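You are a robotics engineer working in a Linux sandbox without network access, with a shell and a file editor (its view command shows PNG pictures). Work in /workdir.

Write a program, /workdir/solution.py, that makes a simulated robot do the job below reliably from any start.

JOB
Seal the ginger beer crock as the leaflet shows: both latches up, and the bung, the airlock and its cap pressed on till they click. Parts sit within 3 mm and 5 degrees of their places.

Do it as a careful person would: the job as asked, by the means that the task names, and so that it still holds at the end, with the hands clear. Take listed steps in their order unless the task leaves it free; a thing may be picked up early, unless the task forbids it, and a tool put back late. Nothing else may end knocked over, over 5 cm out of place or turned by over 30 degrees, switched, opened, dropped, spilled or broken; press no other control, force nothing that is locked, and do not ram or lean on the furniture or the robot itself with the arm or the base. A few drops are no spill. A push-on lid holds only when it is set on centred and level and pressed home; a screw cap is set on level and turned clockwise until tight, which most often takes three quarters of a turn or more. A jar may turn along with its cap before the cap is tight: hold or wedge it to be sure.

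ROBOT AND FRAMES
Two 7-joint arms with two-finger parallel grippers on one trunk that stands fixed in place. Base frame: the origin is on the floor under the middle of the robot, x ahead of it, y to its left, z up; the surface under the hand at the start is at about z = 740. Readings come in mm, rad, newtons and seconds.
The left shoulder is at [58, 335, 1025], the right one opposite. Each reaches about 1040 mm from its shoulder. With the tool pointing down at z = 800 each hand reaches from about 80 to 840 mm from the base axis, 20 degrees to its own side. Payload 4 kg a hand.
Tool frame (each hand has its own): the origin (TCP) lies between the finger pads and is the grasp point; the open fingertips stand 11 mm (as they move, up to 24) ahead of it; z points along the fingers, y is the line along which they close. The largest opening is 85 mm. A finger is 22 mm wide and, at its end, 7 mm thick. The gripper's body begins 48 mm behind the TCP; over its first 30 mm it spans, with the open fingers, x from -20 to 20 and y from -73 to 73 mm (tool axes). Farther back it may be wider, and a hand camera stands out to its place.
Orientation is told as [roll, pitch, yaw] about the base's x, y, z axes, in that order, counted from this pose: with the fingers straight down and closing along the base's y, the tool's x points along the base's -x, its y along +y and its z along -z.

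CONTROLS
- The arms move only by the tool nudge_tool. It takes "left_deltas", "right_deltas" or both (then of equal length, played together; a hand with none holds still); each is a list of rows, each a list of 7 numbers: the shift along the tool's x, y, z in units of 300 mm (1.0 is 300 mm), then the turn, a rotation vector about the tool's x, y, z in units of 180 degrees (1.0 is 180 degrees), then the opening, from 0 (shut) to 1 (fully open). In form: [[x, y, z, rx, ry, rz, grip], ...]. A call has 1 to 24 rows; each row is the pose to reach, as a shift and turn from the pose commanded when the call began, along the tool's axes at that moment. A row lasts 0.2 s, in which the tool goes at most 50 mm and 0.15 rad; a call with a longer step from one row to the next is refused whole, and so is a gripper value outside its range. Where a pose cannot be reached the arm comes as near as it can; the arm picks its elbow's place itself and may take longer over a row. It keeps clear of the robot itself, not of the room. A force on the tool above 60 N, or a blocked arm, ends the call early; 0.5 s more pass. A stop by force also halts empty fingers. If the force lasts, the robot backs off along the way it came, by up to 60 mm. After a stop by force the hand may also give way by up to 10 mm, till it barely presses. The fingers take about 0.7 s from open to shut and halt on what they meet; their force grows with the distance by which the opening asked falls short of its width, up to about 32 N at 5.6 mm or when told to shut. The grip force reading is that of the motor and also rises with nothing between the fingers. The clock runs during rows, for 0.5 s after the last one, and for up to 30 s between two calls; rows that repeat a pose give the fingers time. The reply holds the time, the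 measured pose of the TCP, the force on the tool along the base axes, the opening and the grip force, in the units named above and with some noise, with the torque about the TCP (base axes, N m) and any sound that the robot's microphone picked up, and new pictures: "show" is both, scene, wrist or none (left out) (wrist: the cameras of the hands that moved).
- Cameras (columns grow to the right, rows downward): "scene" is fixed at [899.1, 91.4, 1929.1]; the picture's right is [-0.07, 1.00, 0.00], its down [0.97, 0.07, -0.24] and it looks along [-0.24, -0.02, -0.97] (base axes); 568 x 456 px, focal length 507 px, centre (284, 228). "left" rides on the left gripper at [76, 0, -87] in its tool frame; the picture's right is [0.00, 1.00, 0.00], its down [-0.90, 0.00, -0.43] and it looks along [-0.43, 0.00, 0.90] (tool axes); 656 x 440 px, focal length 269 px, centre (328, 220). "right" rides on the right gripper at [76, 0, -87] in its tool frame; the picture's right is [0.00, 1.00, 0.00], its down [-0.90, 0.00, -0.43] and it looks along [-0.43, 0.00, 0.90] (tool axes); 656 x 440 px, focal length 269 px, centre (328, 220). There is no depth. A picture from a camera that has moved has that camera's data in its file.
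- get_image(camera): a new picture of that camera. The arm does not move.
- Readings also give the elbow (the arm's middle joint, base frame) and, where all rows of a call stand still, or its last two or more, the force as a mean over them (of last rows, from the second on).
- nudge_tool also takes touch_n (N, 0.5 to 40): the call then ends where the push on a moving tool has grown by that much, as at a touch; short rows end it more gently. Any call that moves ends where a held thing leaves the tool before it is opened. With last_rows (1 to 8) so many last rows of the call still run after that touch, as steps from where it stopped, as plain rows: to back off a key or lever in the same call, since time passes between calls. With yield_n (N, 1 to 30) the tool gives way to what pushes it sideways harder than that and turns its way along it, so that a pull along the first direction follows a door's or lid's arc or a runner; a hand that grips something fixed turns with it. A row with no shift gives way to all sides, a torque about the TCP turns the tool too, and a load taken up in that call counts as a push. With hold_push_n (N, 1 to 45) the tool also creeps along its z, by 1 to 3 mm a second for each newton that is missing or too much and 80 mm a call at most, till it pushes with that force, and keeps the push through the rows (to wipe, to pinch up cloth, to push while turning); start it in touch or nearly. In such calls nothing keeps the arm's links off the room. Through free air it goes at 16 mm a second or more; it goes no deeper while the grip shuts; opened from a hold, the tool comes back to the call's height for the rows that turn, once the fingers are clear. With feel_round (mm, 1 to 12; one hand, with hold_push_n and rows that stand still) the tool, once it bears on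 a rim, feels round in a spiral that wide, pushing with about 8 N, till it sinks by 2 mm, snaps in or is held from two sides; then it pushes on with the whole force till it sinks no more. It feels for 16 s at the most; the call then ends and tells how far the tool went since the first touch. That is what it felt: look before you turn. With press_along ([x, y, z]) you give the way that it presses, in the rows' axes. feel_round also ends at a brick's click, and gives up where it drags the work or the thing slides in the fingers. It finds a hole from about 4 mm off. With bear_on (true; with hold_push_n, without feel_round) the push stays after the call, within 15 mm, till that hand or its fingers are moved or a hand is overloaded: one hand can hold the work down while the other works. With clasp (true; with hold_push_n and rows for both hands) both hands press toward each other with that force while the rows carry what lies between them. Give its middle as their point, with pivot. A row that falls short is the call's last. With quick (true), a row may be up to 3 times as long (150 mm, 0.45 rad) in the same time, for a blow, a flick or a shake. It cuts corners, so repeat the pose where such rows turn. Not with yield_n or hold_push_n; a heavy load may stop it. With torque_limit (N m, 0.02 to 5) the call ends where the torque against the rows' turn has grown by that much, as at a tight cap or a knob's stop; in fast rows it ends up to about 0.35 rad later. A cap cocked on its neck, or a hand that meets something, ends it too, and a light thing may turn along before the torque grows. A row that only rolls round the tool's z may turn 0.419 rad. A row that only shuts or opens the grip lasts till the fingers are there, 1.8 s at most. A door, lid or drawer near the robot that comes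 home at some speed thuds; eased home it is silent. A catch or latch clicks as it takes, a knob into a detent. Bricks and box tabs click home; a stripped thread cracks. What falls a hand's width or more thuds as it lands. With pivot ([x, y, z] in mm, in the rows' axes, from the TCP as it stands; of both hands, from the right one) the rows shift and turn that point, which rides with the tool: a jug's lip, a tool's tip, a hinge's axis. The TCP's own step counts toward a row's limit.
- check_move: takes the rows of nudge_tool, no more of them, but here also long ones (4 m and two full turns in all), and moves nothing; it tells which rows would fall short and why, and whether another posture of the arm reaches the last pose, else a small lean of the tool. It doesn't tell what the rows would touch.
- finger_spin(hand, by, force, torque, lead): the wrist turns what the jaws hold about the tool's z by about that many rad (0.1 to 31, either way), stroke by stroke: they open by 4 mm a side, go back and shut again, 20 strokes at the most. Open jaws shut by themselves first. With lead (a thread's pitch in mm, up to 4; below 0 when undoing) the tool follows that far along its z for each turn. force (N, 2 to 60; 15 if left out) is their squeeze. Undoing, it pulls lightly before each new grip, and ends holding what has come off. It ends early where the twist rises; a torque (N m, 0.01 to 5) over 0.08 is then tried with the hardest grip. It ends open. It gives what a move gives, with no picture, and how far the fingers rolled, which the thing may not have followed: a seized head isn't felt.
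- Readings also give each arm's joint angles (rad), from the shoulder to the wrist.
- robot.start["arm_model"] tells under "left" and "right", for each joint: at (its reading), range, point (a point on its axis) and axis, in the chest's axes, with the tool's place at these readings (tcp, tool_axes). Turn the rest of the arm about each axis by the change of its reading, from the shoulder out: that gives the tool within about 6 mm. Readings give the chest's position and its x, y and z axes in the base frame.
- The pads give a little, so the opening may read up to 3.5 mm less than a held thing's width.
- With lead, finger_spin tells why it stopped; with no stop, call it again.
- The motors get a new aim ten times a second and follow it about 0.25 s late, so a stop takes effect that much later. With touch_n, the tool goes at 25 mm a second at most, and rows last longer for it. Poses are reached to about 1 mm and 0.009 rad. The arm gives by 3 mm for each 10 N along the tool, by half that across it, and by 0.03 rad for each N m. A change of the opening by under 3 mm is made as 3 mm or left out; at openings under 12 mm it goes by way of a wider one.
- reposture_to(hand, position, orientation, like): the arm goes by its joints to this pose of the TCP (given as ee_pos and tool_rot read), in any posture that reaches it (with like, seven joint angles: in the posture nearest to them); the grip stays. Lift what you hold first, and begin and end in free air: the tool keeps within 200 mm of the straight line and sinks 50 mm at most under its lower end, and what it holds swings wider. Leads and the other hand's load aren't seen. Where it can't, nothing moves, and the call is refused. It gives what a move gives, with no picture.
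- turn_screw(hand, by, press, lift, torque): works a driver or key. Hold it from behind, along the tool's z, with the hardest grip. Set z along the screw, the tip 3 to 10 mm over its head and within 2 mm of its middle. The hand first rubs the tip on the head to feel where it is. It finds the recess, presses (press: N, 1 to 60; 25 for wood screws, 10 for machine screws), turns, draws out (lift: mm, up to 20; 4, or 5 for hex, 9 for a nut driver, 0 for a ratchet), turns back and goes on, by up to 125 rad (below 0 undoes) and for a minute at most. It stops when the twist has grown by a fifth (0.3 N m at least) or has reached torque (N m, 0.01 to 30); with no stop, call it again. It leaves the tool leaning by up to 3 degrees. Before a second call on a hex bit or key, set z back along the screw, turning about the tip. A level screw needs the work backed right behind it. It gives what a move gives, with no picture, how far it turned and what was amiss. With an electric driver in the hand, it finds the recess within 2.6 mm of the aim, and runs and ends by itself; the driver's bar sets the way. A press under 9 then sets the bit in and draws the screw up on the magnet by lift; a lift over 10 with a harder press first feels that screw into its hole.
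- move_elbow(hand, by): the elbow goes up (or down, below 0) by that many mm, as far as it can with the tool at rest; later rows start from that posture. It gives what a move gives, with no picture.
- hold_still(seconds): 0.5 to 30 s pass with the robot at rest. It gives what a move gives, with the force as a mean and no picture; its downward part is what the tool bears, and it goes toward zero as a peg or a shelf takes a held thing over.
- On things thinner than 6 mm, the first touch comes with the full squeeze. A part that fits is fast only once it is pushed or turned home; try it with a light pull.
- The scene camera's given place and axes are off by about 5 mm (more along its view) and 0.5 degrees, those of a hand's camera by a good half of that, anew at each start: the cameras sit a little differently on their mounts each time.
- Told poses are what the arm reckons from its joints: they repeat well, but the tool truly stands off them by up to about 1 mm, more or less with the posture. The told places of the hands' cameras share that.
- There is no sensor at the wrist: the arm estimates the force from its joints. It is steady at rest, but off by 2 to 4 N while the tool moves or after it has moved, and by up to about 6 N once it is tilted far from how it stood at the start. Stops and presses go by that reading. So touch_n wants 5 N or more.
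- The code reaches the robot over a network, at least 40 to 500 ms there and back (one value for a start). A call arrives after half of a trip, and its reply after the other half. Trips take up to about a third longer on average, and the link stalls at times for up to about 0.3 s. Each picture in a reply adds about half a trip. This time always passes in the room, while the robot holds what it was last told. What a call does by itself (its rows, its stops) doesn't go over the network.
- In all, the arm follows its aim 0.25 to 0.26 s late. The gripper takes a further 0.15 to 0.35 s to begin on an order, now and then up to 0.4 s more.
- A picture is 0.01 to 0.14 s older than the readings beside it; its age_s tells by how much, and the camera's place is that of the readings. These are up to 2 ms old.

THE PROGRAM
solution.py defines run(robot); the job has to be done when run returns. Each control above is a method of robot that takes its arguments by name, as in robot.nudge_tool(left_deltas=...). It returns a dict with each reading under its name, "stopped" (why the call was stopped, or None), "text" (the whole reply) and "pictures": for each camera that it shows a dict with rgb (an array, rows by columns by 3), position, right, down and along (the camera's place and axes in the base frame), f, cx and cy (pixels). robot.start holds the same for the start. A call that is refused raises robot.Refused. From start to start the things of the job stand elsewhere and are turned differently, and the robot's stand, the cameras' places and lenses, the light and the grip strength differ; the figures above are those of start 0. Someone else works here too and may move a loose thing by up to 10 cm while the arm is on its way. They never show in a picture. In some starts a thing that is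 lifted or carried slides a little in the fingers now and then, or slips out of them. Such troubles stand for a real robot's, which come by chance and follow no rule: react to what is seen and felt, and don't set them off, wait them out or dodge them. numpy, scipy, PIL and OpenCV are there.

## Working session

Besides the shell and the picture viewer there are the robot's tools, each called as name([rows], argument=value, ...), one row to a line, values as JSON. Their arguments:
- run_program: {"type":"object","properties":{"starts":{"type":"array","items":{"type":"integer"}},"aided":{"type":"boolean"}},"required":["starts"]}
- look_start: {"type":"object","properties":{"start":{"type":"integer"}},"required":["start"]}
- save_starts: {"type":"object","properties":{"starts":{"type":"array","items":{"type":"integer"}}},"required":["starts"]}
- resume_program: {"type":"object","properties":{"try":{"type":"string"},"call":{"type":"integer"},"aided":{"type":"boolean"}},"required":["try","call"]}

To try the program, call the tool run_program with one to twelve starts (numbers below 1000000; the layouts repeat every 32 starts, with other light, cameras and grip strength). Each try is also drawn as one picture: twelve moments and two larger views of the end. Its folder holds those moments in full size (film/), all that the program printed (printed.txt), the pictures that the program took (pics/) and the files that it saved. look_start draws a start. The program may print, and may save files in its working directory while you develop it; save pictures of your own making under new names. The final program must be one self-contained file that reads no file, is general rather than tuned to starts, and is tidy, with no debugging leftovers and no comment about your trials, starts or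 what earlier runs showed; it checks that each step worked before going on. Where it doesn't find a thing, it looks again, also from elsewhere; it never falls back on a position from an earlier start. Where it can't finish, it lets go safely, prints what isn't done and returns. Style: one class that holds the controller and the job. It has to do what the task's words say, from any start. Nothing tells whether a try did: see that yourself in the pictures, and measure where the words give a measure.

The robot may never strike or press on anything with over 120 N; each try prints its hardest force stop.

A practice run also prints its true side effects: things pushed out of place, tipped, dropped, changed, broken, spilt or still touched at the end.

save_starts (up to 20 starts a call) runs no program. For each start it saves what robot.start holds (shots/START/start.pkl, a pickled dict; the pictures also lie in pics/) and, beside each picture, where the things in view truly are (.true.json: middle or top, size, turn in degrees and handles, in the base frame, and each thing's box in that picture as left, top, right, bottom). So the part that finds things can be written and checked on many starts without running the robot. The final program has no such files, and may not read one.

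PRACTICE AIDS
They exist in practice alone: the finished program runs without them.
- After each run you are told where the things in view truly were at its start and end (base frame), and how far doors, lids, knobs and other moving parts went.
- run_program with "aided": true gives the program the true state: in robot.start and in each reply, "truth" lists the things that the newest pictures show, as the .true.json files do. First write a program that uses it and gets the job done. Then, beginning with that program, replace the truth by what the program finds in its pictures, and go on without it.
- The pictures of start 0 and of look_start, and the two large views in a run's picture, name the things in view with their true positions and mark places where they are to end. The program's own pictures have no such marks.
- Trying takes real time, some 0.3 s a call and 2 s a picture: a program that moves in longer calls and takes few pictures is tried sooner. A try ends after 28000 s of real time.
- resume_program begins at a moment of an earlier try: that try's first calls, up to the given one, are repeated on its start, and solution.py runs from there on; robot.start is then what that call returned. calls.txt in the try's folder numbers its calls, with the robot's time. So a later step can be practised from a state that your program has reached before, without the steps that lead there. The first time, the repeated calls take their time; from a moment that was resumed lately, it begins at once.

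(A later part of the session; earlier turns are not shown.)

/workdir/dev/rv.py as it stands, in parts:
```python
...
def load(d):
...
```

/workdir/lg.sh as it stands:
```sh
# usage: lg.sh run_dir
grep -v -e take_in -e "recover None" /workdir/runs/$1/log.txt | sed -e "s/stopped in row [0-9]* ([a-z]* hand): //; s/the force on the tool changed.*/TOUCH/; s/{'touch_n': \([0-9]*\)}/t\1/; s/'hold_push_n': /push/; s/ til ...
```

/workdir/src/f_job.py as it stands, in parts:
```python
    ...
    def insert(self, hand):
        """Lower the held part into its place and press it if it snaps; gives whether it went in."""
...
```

run_program(starts=[106,107,108,109,110,111,112,113,114,115,116,117], aided=true)

```text
start 106: the program ran to its end; ended at 340 s after 237 calls; force stops 0; side effects: none; picture: runs/042_start106/film.png
truly, at the start (base frame, mm): stoneware crock middle [598.0, -37.0, 799.0], turned -15.0 degrees; sealing ring middle [558.0, -514.0, 756.0], turned -117.0 degrees; crock lid middle [592.0, 270.0, 757.0], turned -138.0 degrees; airlock float middle [628.0, -269.0, 787.0], turned -128.0 degrees; rubber bung middle [589.0, -238.0, 783.0], turned -128.0 degrees; airlock middle [707.0, -331.0, 783.0], turned -128.0 degrees; airlock cap middle [664.0, -297.0, 776.0], turned -128.0 degrees; left crock latch middle [478.0, -4.0, 821.0], turned to 100.0 degrees (shut 0.0, open 100.0)
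truly, at the end (base frame, mm): stoneware crock middle [535.0, 9.0, 799.0], turned -13.0 degrees; sealing ring middle [536.0, 11.0, 848.0], turned -55.0 degrees; crock lid middle [536.0, 10.0, 869.0], turned 177.0 degrees; airlock middle [536.0, 10.0, 914.0], turned -91.0 degrees; airlock cap middle [536.0, 10.0, 946.0], turned -98.0 degrees; left crock latch middle [448.0, 29.0, 859.0], turned to -0.0 degrees (shut 0.0, open 100.0)
truly, parts that move: left crock latch turns from 0 (shut) to 100 (open) degrees: 100 at the start, -0 to 100 on the way, -0 at the end; right crock latch turns from 0 (shut) to 100 (open) degrees: 100 at the start, -0 to 100 on the way, -0 at the end
ring: the crock isn't where it was
The crock is sealed.

start 107: the program ran to its end; ended at 400 s after 256 calls; force stops 0; side effects: none; picture: runs/042_start107/film.png
truly, at the start (base frame, mm): stoneware crock middle [672.0, -64.0, 799.0], turned -80.0 degrees; sealing ring middle [751.0, -508.0, 756.0], turned -100.0 degrees; crock lid middle [624.0, 179.0, 757.0], turned -119.0 degrees; airlock float middle [824.0, -312.0, 787.0], turned -75.0 degrees; rubber bung middle [776.0, -325.0, 783.0], turned -75.0 degrees; airlock middle [648.0, -242.0, 757.0], turned -33.0 degrees; airlock cap middle [868.0, -301.0, 776.0], turned -75.0 degrees; left crock latch middle [651.0, 58.0, 821.0], turned to 100.0 degrees (shut 0.0, open 100.0); right crock latch middle [694.0, -187.0, 821.0], turned to 100.0 degrees (shut 0.0, open 100.0)
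truly, at the end (base frame, mm): stoneware crock middle [673.0, -66.0, 799.0], turned -80.0 degrees; sealing ring middle [672.0, -67.0, 848.0], turned -69.0 degrees; crock lid middle [674.0, -67.0, 869.0], turned -134.0 degrees; airlock float middle [674.0, -66.0, 925.0], turned -46.0 degrees; rubber bung middle [674.0, -67.0, 886.0], turned -43.0 degrees; airlock middle [675.0, -67.0, 914.0], turned 135.0 degrees; airlock cap middle [675.0, -67.0, 946.0], turned -45.0 degrees; right crock latch middle [688.0, -154.0, 859.0], turned to -0.0 degrees (shut 0.0, open 100.0)
truly, parts that move: left crock latch turns from 0 (shut) to 100 (open) degrees: 100 at the start, -0 to 100 on the way, -0 at the end; right crock latch turns from 0 (shut) to 100 (open) degrees: 100 at the start, -0 to 100 on the way, -0 at the end
airlock: the fingers missed the airlock
float: the float doesn't sit right
The crock is sealed.

start 108: the program ran to its end; ended at 366 s after 241 calls; force stops 0; side effects: none; picture: runs/042_start108/film.png
truly, at the start (base frame, mm): stoneware crock middle [654.0, -21.0, 799.0], turned -74.0 degrees; sealing ring middle [851.0, -359.0, 756.0], turned -97.0 degrees; crock lid middle [674.0, 320.0, 757.0], turned -8.0 degrees; airlock float middle [625.0, -207.0, 787.0], turned -85.0 degrees; rubber bung middle [575.0, -211.0, 783.0], turned -85.0 degrees; airlock middle [805.0, 111.0, 757.0], turned -103.0 degrees; airlock cap middle [670.0, -203.0, 776.0], turned -85.0 degrees; left crock latch middle [619.0, 99.0, 821.0], turned to 100.0 degrees (shut 0.0, open 100.0); right crock latch middle [688.0, -141.0, 821.0], turned to 100.0 degrees (shut 0.0, open 100.0); wooden parts block middle [650.0, -205.0, 754.0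], turned -85.0 degrees
truly, at the end (base frame, mm): stoneware crock middle [654.0, -21.0, 799.0], turned -74.0 degrees; sealing ring middle [655.0, -23.0, 848.0], turned -53.0 degrees; crock lid middle [655.0, -21.0, 869.0], turned -68.0 degrees; airlock float middle [655.0, -21.0, 925.0], turned -70.0 degrees; rubber bung middle [655.0, -21.0, 886.0], turned -72.0 degrees; airlock middle [655.0, -21.0, 914.0], turned 76.0 degrees; airlock cap middle [656.0, -21.0, 946.0], turned -70.0 degrees; left crock latch middle [630.0, 64.0, 859.0], turned to -0.0 degrees (shut 0.0, open 100.0)
truly, parts that move: left crock latch turns from 0 (shut) to 100 (open) degrees: 100 at the start, -0 to 100 on the way, -0 at the end; right crock latch turns from 0 (shut) to 100 (open) degrees: 100 at the start, -0 to 100 on the way, -0 at the end
The crock is sealed.

start 109: the program ran to its end; ended at 363 s after 245 calls; force stops 0; side effects: none; picture: runs/042_start109/film.png
truly, at the start (base frame, mm): stoneware crock middle [570.0, 39.0, 799.0], turned -92.0 degrees; sealing ring middle [767.0, -346.0, 756.0], turned -94.0 degrees; crock lid middle [580.0, 283.0, 757.0], turned -106.0 degrees; airlock float middle [646.0, -146.0, 787.0], turned -75.0 degrees; rubber bung middle [598.0, -159.0, 783.0], turned -75.0 degrees; airlock middle [761.0, -12.0, 757.0], turned 170.0 degrees; airlock cap middle [690.0, -135.0, 776.0], turned -75.0 degrees; right crock latch middle [565.0, -85.0, 821.0], turned to 100.0 degrees (shut 0.0, open 100.0); left crock latch middle [575.0, 164.0, 821.0], turned to 100.0 degrees (shut 0.0, open 100.0); wooden parts block middle [671.0, -140.0, 754.0], turned -75.0 degrees; wooden cross rest middle [767.0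, -346.0, 746.0], turned -94.0 degrees
truly, at the end (base frame, mm): stoneware crock middle [571.0, 39.0, 799.0], turned -92.0 degrees; sealing ring middle [571.0, 38.0, 848.0], turned -24.0 degrees; crock lid middle [572.0, 39.0, 869.0], turned -149.0 degrees; rubber bung middle [572.0, 40.0, 886.0], turned -58.0 degrees; airlock middle [573.0, 40.0, 914.0], turned -75.0 degrees; airlock cap middle [573.0, 40.0, 946.0], turned -52.0 degrees; left crock latch middle [574.0, 128.0, 859.0], turned to -0.0 degrees (shut 0.0, open 100.0); right crock latch middle [568.0, -50.0, 859.0], turned to -0.0 degrees (shut 0.0, open 100.0)
truly, parts that move: right crock latch turns from 0 (shut) to 100 (open) degrees: 100 at the start, -0 to 100 on the way, -0 at the end; left crock latch turns from 0 (shut) to 100 (open) degrees: 100 at the start, -0 to 100 on the way, -0 at the end
The crock is sealed.

start 110: the program ran to its end; ended at 421 s after 225 calls; force stops 0; side effects: none; picture: runs/042_start110/film.png
truly, at the start (base frame, mm): stoneware crock middle [656.0, -120.0, 799.0], turned -102.0 degrees; sealing ring middle [845.0, -485.0, 756.0], turned -83.0 degrees; crock lid middle [612.0, 119.0, 757.0], turned 174.0 degrees; airlock float middle [768.0, -316.0, 787.0], turned -93.0 degrees; rubber bung middle [718.0, -313.0, 783.0], turned -93.0 degrees; airlock middle [572.0, -293.0, 757.0], turned -42.0 degrees; airlock cap middle [813.0, -319.0, 776.0], turned -93.0 degrees; right crock latch middle [629.0, -241.0, 821.0], turned to 100.0 degrees (shut 0.0, open 100.0); left crock latch middle [682.0, 2.0, 821.0], turned to 100.0 degrees (shut 0.0, open 100.0)
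truly, at the end (base frame, mm): stoneware crock middle [656.0, -120.0, 799.0], turned -102.0 degrees; sealing ring middle [656.0, -121.0, 848.0], turned -41.0 degrees; crock lid middle [656.0, -119.0, 869.0], turned 174.0 degrees; airlock float middle [655.0, -120.0, 925.0], turned -80.0 degrees; rubber bung middle [656.0, -119.0, 886.0], turned -78.0 degrees; airlock middle [656.0, -119.0, 914.0], turned 119.0 degrees; airlock cap middle [656.0, -120.0, 946.0], turned -78.0 degrees; right crock latch middle [638.0, -207.0, 859.0], turned to -0.0 degrees (shut 0.0, open 100.0)
truly, parts that move: right crock latch turns from 0 (shut) to 100 (open) degrees: 100 at the start, -0 to 100 on the way, -0 at the end; left crock latch turns from 0 (shut) to 100 (open) degrees: 100 at the start, -0 to 100 on the way, -0 at the end
ring: the ring doesn't sit right
The crock is sealed.

start 111: the program ran to its end; ended at 366 s after 245 calls; force stops 0; side effects: none; picture: runs/042_start111/film.png
truly, at the start (base frame, mm): stoneware crock middle [511.0, -134.0, 799.0], turned 150.0 degrees; sealing ring middle [613.0, -493.0, 756.0], turned -98.0 degrees; crock lid middle [489.0, 158.0, 757.0], turned -175.0 degrees; airlock float middle [560.0, -325.0, 787.0], turned -81.0 degrees; rubber bung middle [511.0, -333.0, 783.0], turned -81.0 degrees; airlock middle [681.0, -173.0, 757.0], turned -176.0 degrees; airlock cap middle [605.0, -318.0, 776.0], turned -81.0 degrees; right crock latch middle [403.0, -72.0, 821.0], turned to 100.0 degrees (shut 0.0, open 100.0); wooden parts block middle [585.0, -321.0, 754.0], turned -81.0 degrees; left crock latch middle [619.0, -197.0, 821.0], turned to 100.0 degrees (shut 0.0, open 100.0); wooden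 cross rest middle [613.0, -493.0, 746.0], turned -98.0 degrees
truly, at the end (base frame, mm): stoneware crock middle [511.0, -134.0, 799.0], turned 150.0 degrees; sealing ring middle [512.0, -133.0, 848.0], turned -71.0 degrees; crock lid middle [512.0, -134.0, 869.0], turned 125.0 degrees; airlock float middle [512.0, -134.0, 925.0], turned -48.0 degrees; rubber bung middle [512.0, -134.0, 886.0], turned -54.0 degrees; airlock middle [512.0, -134.0, 914.0], turned 104.0 degrees; airlock cap middle [512.0, -134.0, 946.0], turned -66.0 degrees; right crock latch middle [434.0, -91.0, 859.0], turned to -0.0 degrees (shut 0.0, open 100.0); left crock latch middle [589.0, -178.0, 859.0], turned to -0.0 degrees (shut 0.0, open 100.0); wooden parts block middle [585.0, -321.0, 754.0], turned -81.0 degrees
truly, parts that move: right crock latch turns from 0 (shut) to 100 (open) degrees: 100 at the start, -0 to 100 on the way, -0 at the end; left crock latch turns from 0 (shut) to 100 (open) degrees: 100 at the start, -0 to 100 on the way, -0 at the end
The crock is sealed.

start 112: the program ran to its end; ended at 336 s after 222 calls; force stops 0; side effects: none; picture: runs/042_start112/film.png
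truly, at the start (base frame, mm): stoneware crock middle [675.0, -19.0, 799.0], turned 109.0 degrees; sealing ring middle [838.0, -443.0, 756.0], turned -84.0 degrees; crock lid middle [639.0, 241.0, 757.0], turned 9.0 degrees; airlock float middle [630.0, -280.0, 787.0], turned -94.0 degrees; rubber bung middle [580.0, -276.0, 783.0], turned -94.0 degrees; airlock middle [588.0, -196.0, 757.0], turned -1.0 degrees; airlock cap middle [674.0, -284.0, 776.0], turned -94.0 degrees; right crock latch middle [634.0, 98.0, 821.0], turned to 100.0 degrees (shut 0.0, open 100.0); left crock latch middle [716.0, -137.0, 821.0], turned to 100.0 degrees (shut 0.0, open 100.0); wooden parts block middle [655.0, -282.0, 754.0], turned -94.0 degrees
truly, at the end (base frame, mm): stoneware crock middle [677.0, -22.0, 799.0], turned 109.0 degrees; sealing ring middle [677.0, -23.0, 848.0], turned -36.0 degrees; crock lid middle [678.0, -22.0, 869.0], turned -21.0 degrees; airlock middle [678.0, -21.0, 914.0], turned -136.0 degrees; airlock cap middle [678.0, -21.0, 946.0], turned -65.0 degrees
truly, parts that move: right crock latch turns from 0 (shut) to 100 (open) degrees: 100 at the start, -0 to 100 on the way, -0 at the end; left crock latch turns from 0 (shut) to 100 (open) degrees: 100 at the start, 0 to 100 on the way, -0 at the end
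The crock is sealed.

start 113: the program ran to its end; ended at 315 s after 218 calls; force stops 0; side effects: none; picture: runs/042_start113/film.png
truly, at the start (base frame, mm): stoneware crock middle [629.0, -55.0, 799.0], turned 8.0 degrees; sealing ring middle [576.0, -516.0, 756.0], turned -83.0 degrees; crock lid middle [623.0, 211.0, 757.0], turned 115.0 degrees; airlock float middle [514.0, -271.0, 787.0], turned -109.0 degrees; rubber bung middle [467.0, -254.0, 783.0], turned -109.0 degrees; airlock middle [753.0, -326.0, 757.0], turned -38.0 degrees; airlock cap middle [557.0, -285.0, 776.0], turned -109.0 degrees; left crock latch middle [505.0, -73.0, 821.0], turned to 100.0 degrees (shut 0.0, open 100.0); wooden parts block middle [538.0, -279.0, 754.0], turned -109.0 degrees; right crock latch middle [752.0, -37.0, 821.0], turned to 100.0 degrees (shut 0.0, open 100.0); wooden cross rest middle [576.0, -516.0, 746.0], turned -83.0 degrees; leaflet middle [857.0, -16.0, 873.0], turned -90.0 degrees
truly, at the end (base frame, mm): stoneware crock middle [629.0, -54.0, 799.0], turned 8.0 degrees; sealing ring middle [629.0, -53.0, 848.0], turned -41.0 degrees; crock lid middle [630.0, -53.0, 869.0], turned 71.0 degrees; airlock middle [630.0, -53.0, 914.0], turned -75.0 degrees; airlock cap middle [630.0, -52.0, 946.0], turned -95.0 degrees; left crock latch middle [541.0, -67.0, 859.0], turned to -0.0 degrees (shut 0.0, open 100.0); wooden parts block middle [538.0, -279.0, 754.0], turned -109.0 degrees
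truly, parts that move: left crock latch turns from 0 (shut) to 100 (open) degrees: 100 at the start, -0 to 100 on the way, -0 at the end; right crock latch turns from 0 (shut) to 100 (open) degrees: 100 at the start, 0 to 100 on the way, -0 at the end
The crock is sealed.

start 114: the program ran to its end; ended at 424 s after 219 calls; force stops 0; side effects: none; picture: runs/042_start114/film.png
truly, at the start (base frame, mm): stoneware crock middle [684.0, -71.0, 799.0], turned -59.0 degrees; sealing ring middle [718.0, -429.0, 756.0], turned -96.0 degrees; crock lid middle [767.0, 208.0, 757.0], turned -128.0 degrees; airlock float middle [739.0, -272.0, 787.0], turned -89.0 degrees; rubber bung middle [689.0, -273.0, 783.0], turned -89.0 degrees; airlock middle [508.0, -270.0, 757.0], turned 111.0 degrees; airlock cap middle [784.0, -270.0, 776.0], turned -89.0 degrees; left crock latch middle [621.0, 36.0, 821.0], turned to 100.0 degrees (shut 0.0, open 100.0); right crock latch middle [748.0, -178.0, 821.0], turned to 100.0 degrees (shut 0.0, open 100.0); wooden cross rest middle [718.0, -429.0, 746.0], turned -96.0 degrees; wooden parts block middle [764.0, -271.0, 754.0], turned -89.0 degrees
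truly, at the end (base frame, mm): stoneware crock middle [688.0, -75.0, 799.0], turned -60.0 degrees; sealing ring middle [687.0, -74.0, 848.0], turned -69.0 degrees; crock lid middle [689.0, -75.0, 869.0], turned -158.0 degrees; rubber bung middle [689.0, -75.0, 886.0], turned -73.0 degrees; airlock middle [689.0, -75.0, 914.0], turned -104.0 degrees; airlock cap middle [689.0, -75.0, 946.0], turned -74.0 degrees
truly, parts that move: left crock latch turns from 0 (shut) to 100 (open) degrees: 100 at the start, -0 to 100 on the way, -0 at the end; right crock latch turns from 0 (shut) to 100 (open) degrees: 100 at the start, 0 to 100 on the way, -0 at the end
The crock is sealed.

start 115: the program ran to its end; ended at 438 s after 239 calls; force stops 0; side effects: none; picture: runs/042_start115/film.png
truly, at the start (base frame, mm): stoneware crock middle [536.0, -15.0, 799.0], turned 134.0 degrees; sealing ring middle [592.0, -474.0, 756.0], turned -90.0 degrees; crock lid middle [618.0, 286.0, 757.0], turned -51.0 degrees; airlock float middle [582.0, -228.0, 787.0], turned -93.0 degrees; rubber bung middle [532.0, -226.0, 783.0], turned -93.0 degrees; airlock middle [716.0, -119.0, 757.0], turned -68.0 degrees; airlock cap middle [627.0, -230.0, 776.0], turned -93.0 degrees; right crock latch middle [451.0, 76.0, 821.0], turned to 100.0 degrees (shut 0.0, open 100.0); left crock latch middle [622.0, -105.0, 821.0], turned to 100.0 degrees (shut 0.0, open 100.0); wooden parts block middle [607.0, -229.0, 754.0], turned -93.0 degrees
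truly, at the end (base frame, mm): stoneware crock middle [539.0, -18.0, 799.0], turned 133.0 degrees; sealing ring middle [539.0, -16.0, 848.0], turned -46.0 degrees; crock lid middle [540.0, -18.0, 869.0], turned -97.0 degrees; airlock float middle [540.0, -16.0, 925.0], turned -80.0 degrees; rubber bung middle [540.0, -18.0, 886.0], turned -78.0 degrees; airlock middle [540.0, -17.0, 914.0], turned -44.0 degrees; airlock cap middle [540.0, -17.0, 946.0], turned -63.0 degrees; right crock latch middle [478.0, 47.0, 859.0], turned to -0.0 degrees (shut 0.0, open 100.0); left crock latch middle [600.0, -82.0, 859.0], turned to -0.0 degrees (shut 0.0, open 100.0); wooden parts block middle [607.0, -229.0, 754.0], turned -93.0 degrees
truly, parts that move: right crock latch turns from 0 (shut) to 100 (open) degrees: 100 at the start, -0 to 100 on the way, -0 at the end; left crock latch turns from 0 (shut) to 100 (open) degrees: 100 at the start, -0 to 100 on the way, -0 at the end
airlock: the airlock isn't where it was
The crock is sealed.

start 116: the program ran to its end; ended at 392 s after 256 calls; force stops 0; side effects: none; picture: runs/042_start116/film.png
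truly, at the start (base frame, mm): stoneware crock middle [641.0, 22.0, 799.0], turned 118.0 degrees; sealing ring middle [617.0, -408.0, 756.0], turned -107.0 degrees; crock lid middle [711.0, 310.0, 757.0], turned -76.0 degrees; airlock float middle [654.0, -227.0, 787.0], turned -85.0 degrees; rubber bung middle [604.0, -231.0, 783.0], turned -85.0 degrees; airlock middle [820.0, -364.0, 757.0], turned -3.0 degrees; airlock cap middle [699.0, -223.0, 776.0], turned -85.0 degrees; right crock latch middle [581.0, 132.0, 821.0], turned to 100.0 degrees (shut 0.0, open 100.0); left crock latch middle [700.0, -88.0, 821.0], turned to 100.0 degrees (shut 0.0, open 100.0); wooden parts block middle [679.0, -225.0, 754.0], turned -85.0 degrees
truly, at the end (base frame, mm): stoneware crock middle [642.0, 21.0, 799.0], turned 118.0 degrees; sealing ring middle [641.0, 21.0, 848.0], turned -48.0 degrees; crock lid middle [642.0, 20.0, 869.0], turned -106.0 degrees; airlock float middle [643.0, 20.0, 925.0], turned -53.0 degrees; rubber bung middle [642.0, 20.0, 886.0], turned -52.0 degrees; airlock middle [643.0, 20.0, 914.0], turned -104.0 degrees; airlock cap middle [643.0, 20.0, 946.0], turned -55.0 degrees; right crock latch middle [601.0, 99.0, 859.0], turned to -0.0 degrees (shut 0.0, open 100.0)
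truly, parts that move: right crock latch turns from 0 (shut) to 100 (open) degrees: 100 at the start, -0 to 100 on the way, -0 at the end; left crock latch turns from 0 (shut) to 100 (open) degrees: 100 at the start, -0 to 100 on the way, -0 at the end
The crock is sealed.

start 117: the program ran to its end; ended at 370 s after 244 calls; force stops 0; side effects: none; picture: runs/042_start117/film.png
truly, at the start (base frame, mm): stoneware crock middle [621.0, 16.0, 799.0], turned -64.0 degrees; sealing ring middle [641.0, -346.0, 756.0], turned -85.0 degrees; crock lid middle [533.0, 305.0, 757.0], turned 66.0 degrees; airlock float middle [696.0, -181.0, 787.0], turned -91.0 degrees; rubber bung middle [646.0, -180.0, 783.0], turned -91.0 degrees; airlock middle [754.0, 219.0, 757.0], turned -35.0 degrees; airlock cap middle [741.0, -182.0, 776.0], turned -91.0 degrees; left crock latch middle [567.0, 128.0, 821.0], turned to 100.0 degrees (shut 0.0, open 100.0); right crock latch middle [676.0, -96.0, 821.0], turned to 100.0 degrees (shut 0.0, open 100.0); wooden cross rest middle [641.0, -346.0, 746.0], turned -85.0 degrees; wooden parts block middle [721.0, -182.0, 754.0], turned -91.0 degrees
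truly, at the end (base frame, mm): stoneware crock middle [623.0, 15.0, 799.0], turned -64.0 degrees; sealing ring middle [623.0, 15.0, 848.0], turned -53.0 degrees; crock lid middle [624.0, 15.0, 869.0], turned 17.0 degrees; airlock float middle [626.0, 16.0, 925.0], turned -75.0 degrees; rubber bung middle [625.0, 15.0, 886.0], turned -77.0 degrees; airlock middle [625.0, 15.0, 914.0], turned 60.0 degrees; airlock cap middle [625.0, 16.0, 946.0], turned -73.0 degrees; left crock latch middle [585.0, 95.0, 859.0], turned to -0.0 degrees (shut 0.0, open 100.0)
truly, parts that move: left crock latch turns from 0 (shut) to 100 (open) degrees: 100 at the start, -0 to 100 on the way, -0 at the end; right crock latch turns from 0 (shut) to 100 (open) degrees: 100 at the start, -0 to 100 on the way, -0 at the end
The crock is sealed.
```

```bash
cd /workdir && cat > t51.py <<'E'
# lid minus crock after each step, and every part's final offset from the crock's axis and from its holder
import pickle,glob,sys,re,numpy as np
np.set_printoptions(precision=2,suppress=True,linewidth=150)
R=[]; F=[]
for d in sorted(sum((glob.glob('runs/'+a) for a in sys.argv[1:]),[])):
    L=open(d+'/log.txt').read(); S=pickle.load(open(d+'/shots.pkl','rb'))
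    if 'confirm cap' not in L: continue
    idx=[int(re.findall(r'#(\d+) confirm '+n,L)[-1]) for n in ('lid','bung','airlock','float','cap')]
    idx.insert(1,int(re.findall(r'#(\d+) locate lid bung|#(\d+) locate lid [-\d]',L[L.index('===== bung'):])[0][1] or idx[1]))
    off=lambda i,a,b: np.subtract(S[i]['T'][a]['centre'],S[i]['T'][b]['centre'])[:2]
    R.append([off(i,'lid','crock') for i in idx])
    i=idx[-1]; j=idx[-2]; r=int(re.findall(r'#(\d+) confirm ring',L)[-1])
    F.append([off(r,'ring','crock'),off(i,'lid','crock'),off(i,'airlock','crock'),off(j,'float','crock'),off(i,'cap','crock'),off(j,'float','airlock')])
R=np.array(R); F=np.array(F); print(len(R))
for n,r in zip(('placed','latched','bung','airlock','float','cap'),R.swapaxes(0,1)): print('lid after',n,r.mean(0),r.std(0))
for n,r in zip(('ring','lid','airlock','float','cap','float-airlock'),F.swapaxes(0,1)): print(n,r.mean(0),r.std(0),np.sort(np.hypot(*r.T))[-4:])
E
python3 t51.py '042_*' '040_*'; python3 t51.py '036_*' '033_*';  sh lg.sh 042_start107 | grep -A8 "===== airlock"; sh lg.sh 042_start107 | grep -A22 "===== float" | cut -c1-120; sh lg.sh 042_start110 | grep -B6 -A3 "confirm ring"
```

```text
14
lid after placed [0.5  0.07] [0.73 0.7 ]
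lid after latched [0.43 0.36] [0.73 0.61]
lid after bung [0.71 0.36] [0.7  0.81]
lid after airlock [0.79 0.29] [0.67 0.8 ]
lid after float [0.79 0.29] [0.67 0.8 ]
lid after cap [0.71 0.29] [0.59 0.8 ]
ring [-0.36  0.  ] [0.48 1.13] [1.41 1.41 2.   2.  ]
lid [0.71 0.29] [0.59 0.8 ] [1.41 1.41 1.41 2.24]
airlock [1.07 0.5 ] [0.59 0.82] [2.   2.24 2.24 2.24]
float [1.14 0.36] [0.74 0.81] [2.   2.24 2.24 3.  ]
cap [1.14 0.57] [0.64 0.9 ] [2.24 2.24 2.24 2.24]
float-airlock [ 0.29 -0.07] [0.88 0.8 ] [1.   1.41 1.41 3.16]
22
lid after placed [ 0.09 -0.45] [1.2  0.89]
lid after latched [-0.05 -0.32] [1.3  0.87]
lid after bung [ 0.5  -0.09] [1.08 0.67]
lid after airlock [ 0.55 -0.14] [1.08 0.81]
lid after float [ 0.55 -0.14] [1.08 0.81]
lid after cap [ 0.55 -0.05] [1.08 0.82]
ring [-0.45  0.09] [0.78 0.67] [1.41 1.41 1.41 2.24]
lid [ 0.55 -0.05] [1.08 0.82] [2.24 2.24 2.24 2.24]
airlock [ 0.73 -0.09] [1.05 0.85] [2.24 2.24 2.24 2.83]
float [0.68 0.23] [1.26 0.95] [2.24 2.24 2.83 2.83]
cap [ 0.91 -0.05] [1.   0.88] [2.24 2.24 2.24 2.83]
float-airlock [0.14 0.32] [0.69 0.82] [1.41 1.41 2.24 2.24]
[141 t217] ===== airlock cpu 24
[141 t217] pick airlock right cost 0.6 lean 120 open 57
[144 t222] #44 locate airlock 0.24 773.0 -342.4 786.5 err 158.6 -87.6 29.5 tilt 90.0/90
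[146 t223] #45 locate airlock 0.28 770.0 -339.5 786.5 err 156.7 -88.1 29.5 tilt 90.0/90
[148 t227]    r t12 [809.2, -329.0, 797.9] F [-3, -1, 1] w 57.1  
[159 t245] pick airlock right cost 6.2 lean 82 open 57
[162 t254] #49 locate airlock 0.70 618.9 -223.8 757.5 err 1.2 -1.3 0.5 tilt 90.0/90
[164 t256] #50 locate airlock 0.63 617.9 -223.9 757.5 err 0.4 -1.1 0.5 tilt 90.0/90
[166 t259]    r t12 [658.8, -249.9, 767.8] F [0, -1, 0] w 57.5  
[186 t289] ===== float cpu 32
[186 t289] pick float right cost 7.4 lean 20 open 45
[191 t299] #56 locate float 0.82 828.6 -323.7 769.0 err 0.6 -1.7 0.5
[193 t300] #57 locate float 0.85 829.0 -323.2 769.0 err 1.0 -1.2 0.5
[195 t303]    r t12 [824.3, -325.3, 818.5] F [-2, 0, 1] w 45.2  
[197 t305] #58 hold float 0.67 d -0.0 0.0 0.0 w 22.8 err 1.9 -1.0 -0.5 tilt 0.0/1 true 6.2 1.8 30.1
[200 t308] #59 hold float 0.69 d -0.0 0.0 0.0 w 22.8 err 1.6 -1.6 -0.3 tilt 0.0/1 true 5.7 2.2 30.5
[202 t310] #60 hold float 0.53 d -0.0 -0.0 -0.5 w 22.8 err 2.1 -1.0 1.4 tilt 0.4/0 true 5.9 2.3 31.7
[202 t310] #60 locate lid airlock 0.80 675.7 -68.1 852.0 err 1.7 -1.1 -0.0
[205 t312] #61 hold float 0.55 d 0.0 0.0 0.0 w 22.8 err 1.5 -0.2 0.6 tilt 0.2/1 true 6.1 1.3 30.8
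[205 t312] #61 locate lid airlock 0.80 675.7 -67.6 852.0 err 1.7 -0.6 -0.0
[207 t316]    r t7 [672.9, -71.7, 977.0] F [0, -1, 1] w 22.8  
[208 t316] #62 locate lid airlock 0.74 675.8 -67.6 852.0 err 1.8 -0.6 -0.0
[212 t321] #63 locate lid airlock 0.80 675.8 -67.6 852.0 err 1.8 -0.6 -0.0
[212 t321] #63 confirm float 0.13 1.00 
[229 t362] #70 locate lid airlock 0.84 676.6 -67.4 852.0 err 2.6 -0.4 -0.0
[229 t362] #70 confirm float 0.36 1.00 err 2.6 -0.4 -0.5
[229 t362] ===== cap cpu 44
[229 t362] pick cap right cost 8.8 lean 32 open 64
[232 t366] #71 locate cap 0.76 869.1 -302.7 769.0 err 1.1 -1.7 0.5
[234 t368] #72 locate cap 0.82 868.6 -302.5 769.0 err 0.6 -1.5 0.5
[236 t372]    r t12 [861.7, -306.6, 795.7] F [0, -2, 1] w 64.3  
[238 t374] #73 hold cap 0.78 d 0.0 -0.0 0.0 w 41.5 err 0.7 -1.8 -0.5 true -2.9 -2.0 20.6
[42 t88] #17 locate crock 0.88 655.5 -119.4 740.0 err -0.5 0.6 -0.1
[44 t93]    r t7 [666.6, -193.5, 885.1] F [2, 0, 1] w 6.4  
[45 t93] #18 locate crock 0.77 655.3 -120.0 740.0 err -0.7 0.0 -0.1
[47 t96]    r t10 [664.8, -186.8, 885.2] F [0, -2, 1] w 18.0  
[54 t110]    r t7 [678.4, -192.7, 882.0] F [0, -1, 0] w 30.4  
[55 t112]    r t10 [674.3, -178.9, 882.3] F [0, -2, 1] w 30.4  
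[55 t112] #19 confirm ring 0.88 1.00 
[72 t155] #26 confirm ring 0.81 1.00 err -0.4 1.8 0.0
[72 t155] ===== lid cpu 32
[72 t155] pick lid right cost 4.0 lean 10 open 64
[75 t160] #27 locate lid 0.85 610.9 120.1 740.0 err -1.1 1.1 0.0
```

```bash
cd /workdir && ls && wc -l src/* && cat mk.sh && ls runs 2>/dev/null | tail -5
```

```text
__pycache__
dev
l.png
lg.sh
ls.sh
m.png
m1.png
m2.png
mk.sh
pics
runs
shots
solution.py
src
src_bak1
src_bak2
src_bak3
src_bak4
src_bak5
start0
t1.py
t10.py
t11.py
t12.py
t13.py
t14.py
t15.py
t16.py
t17.py
t18.py
t19.py
t2.py
t20.py
t21.py
t22.py
t23.py
t24.py
t25.py
t26.py
t27.py
t28.py
t29.py
t3.py
t30.py
t31.py
t32.py
t33.py
t34.py
t35.py
t36.py
t37.py
t38.py
t39.py
t4.py
t40.py
t41.py
t42.py
t43.py
t44.py
t45.py
t46.py
t47.py
t48.py
t49.py
t5.py
t50.py
t51.py
t6.py
t7.py
t8.py
t9.py
  192 src/a_head.py
  253 src/b_kin.py
  101 src/c_ctl.py
  218 src/d_vis.py
  246 src/d_vis2.py
  228 src/e_track.py
  511 src/f_job.py
 1749 total
cd /workdir; if [ "$1" = final ]; then cat src/*.py > solution.py; else (cat src/*.py dev/wrap.py; echo "_CFG=dict($1)") > solution.py; fi; python3 -m py_compile solution.py
042_start113
042_start114
042_start115
042_start116
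042_start117
```

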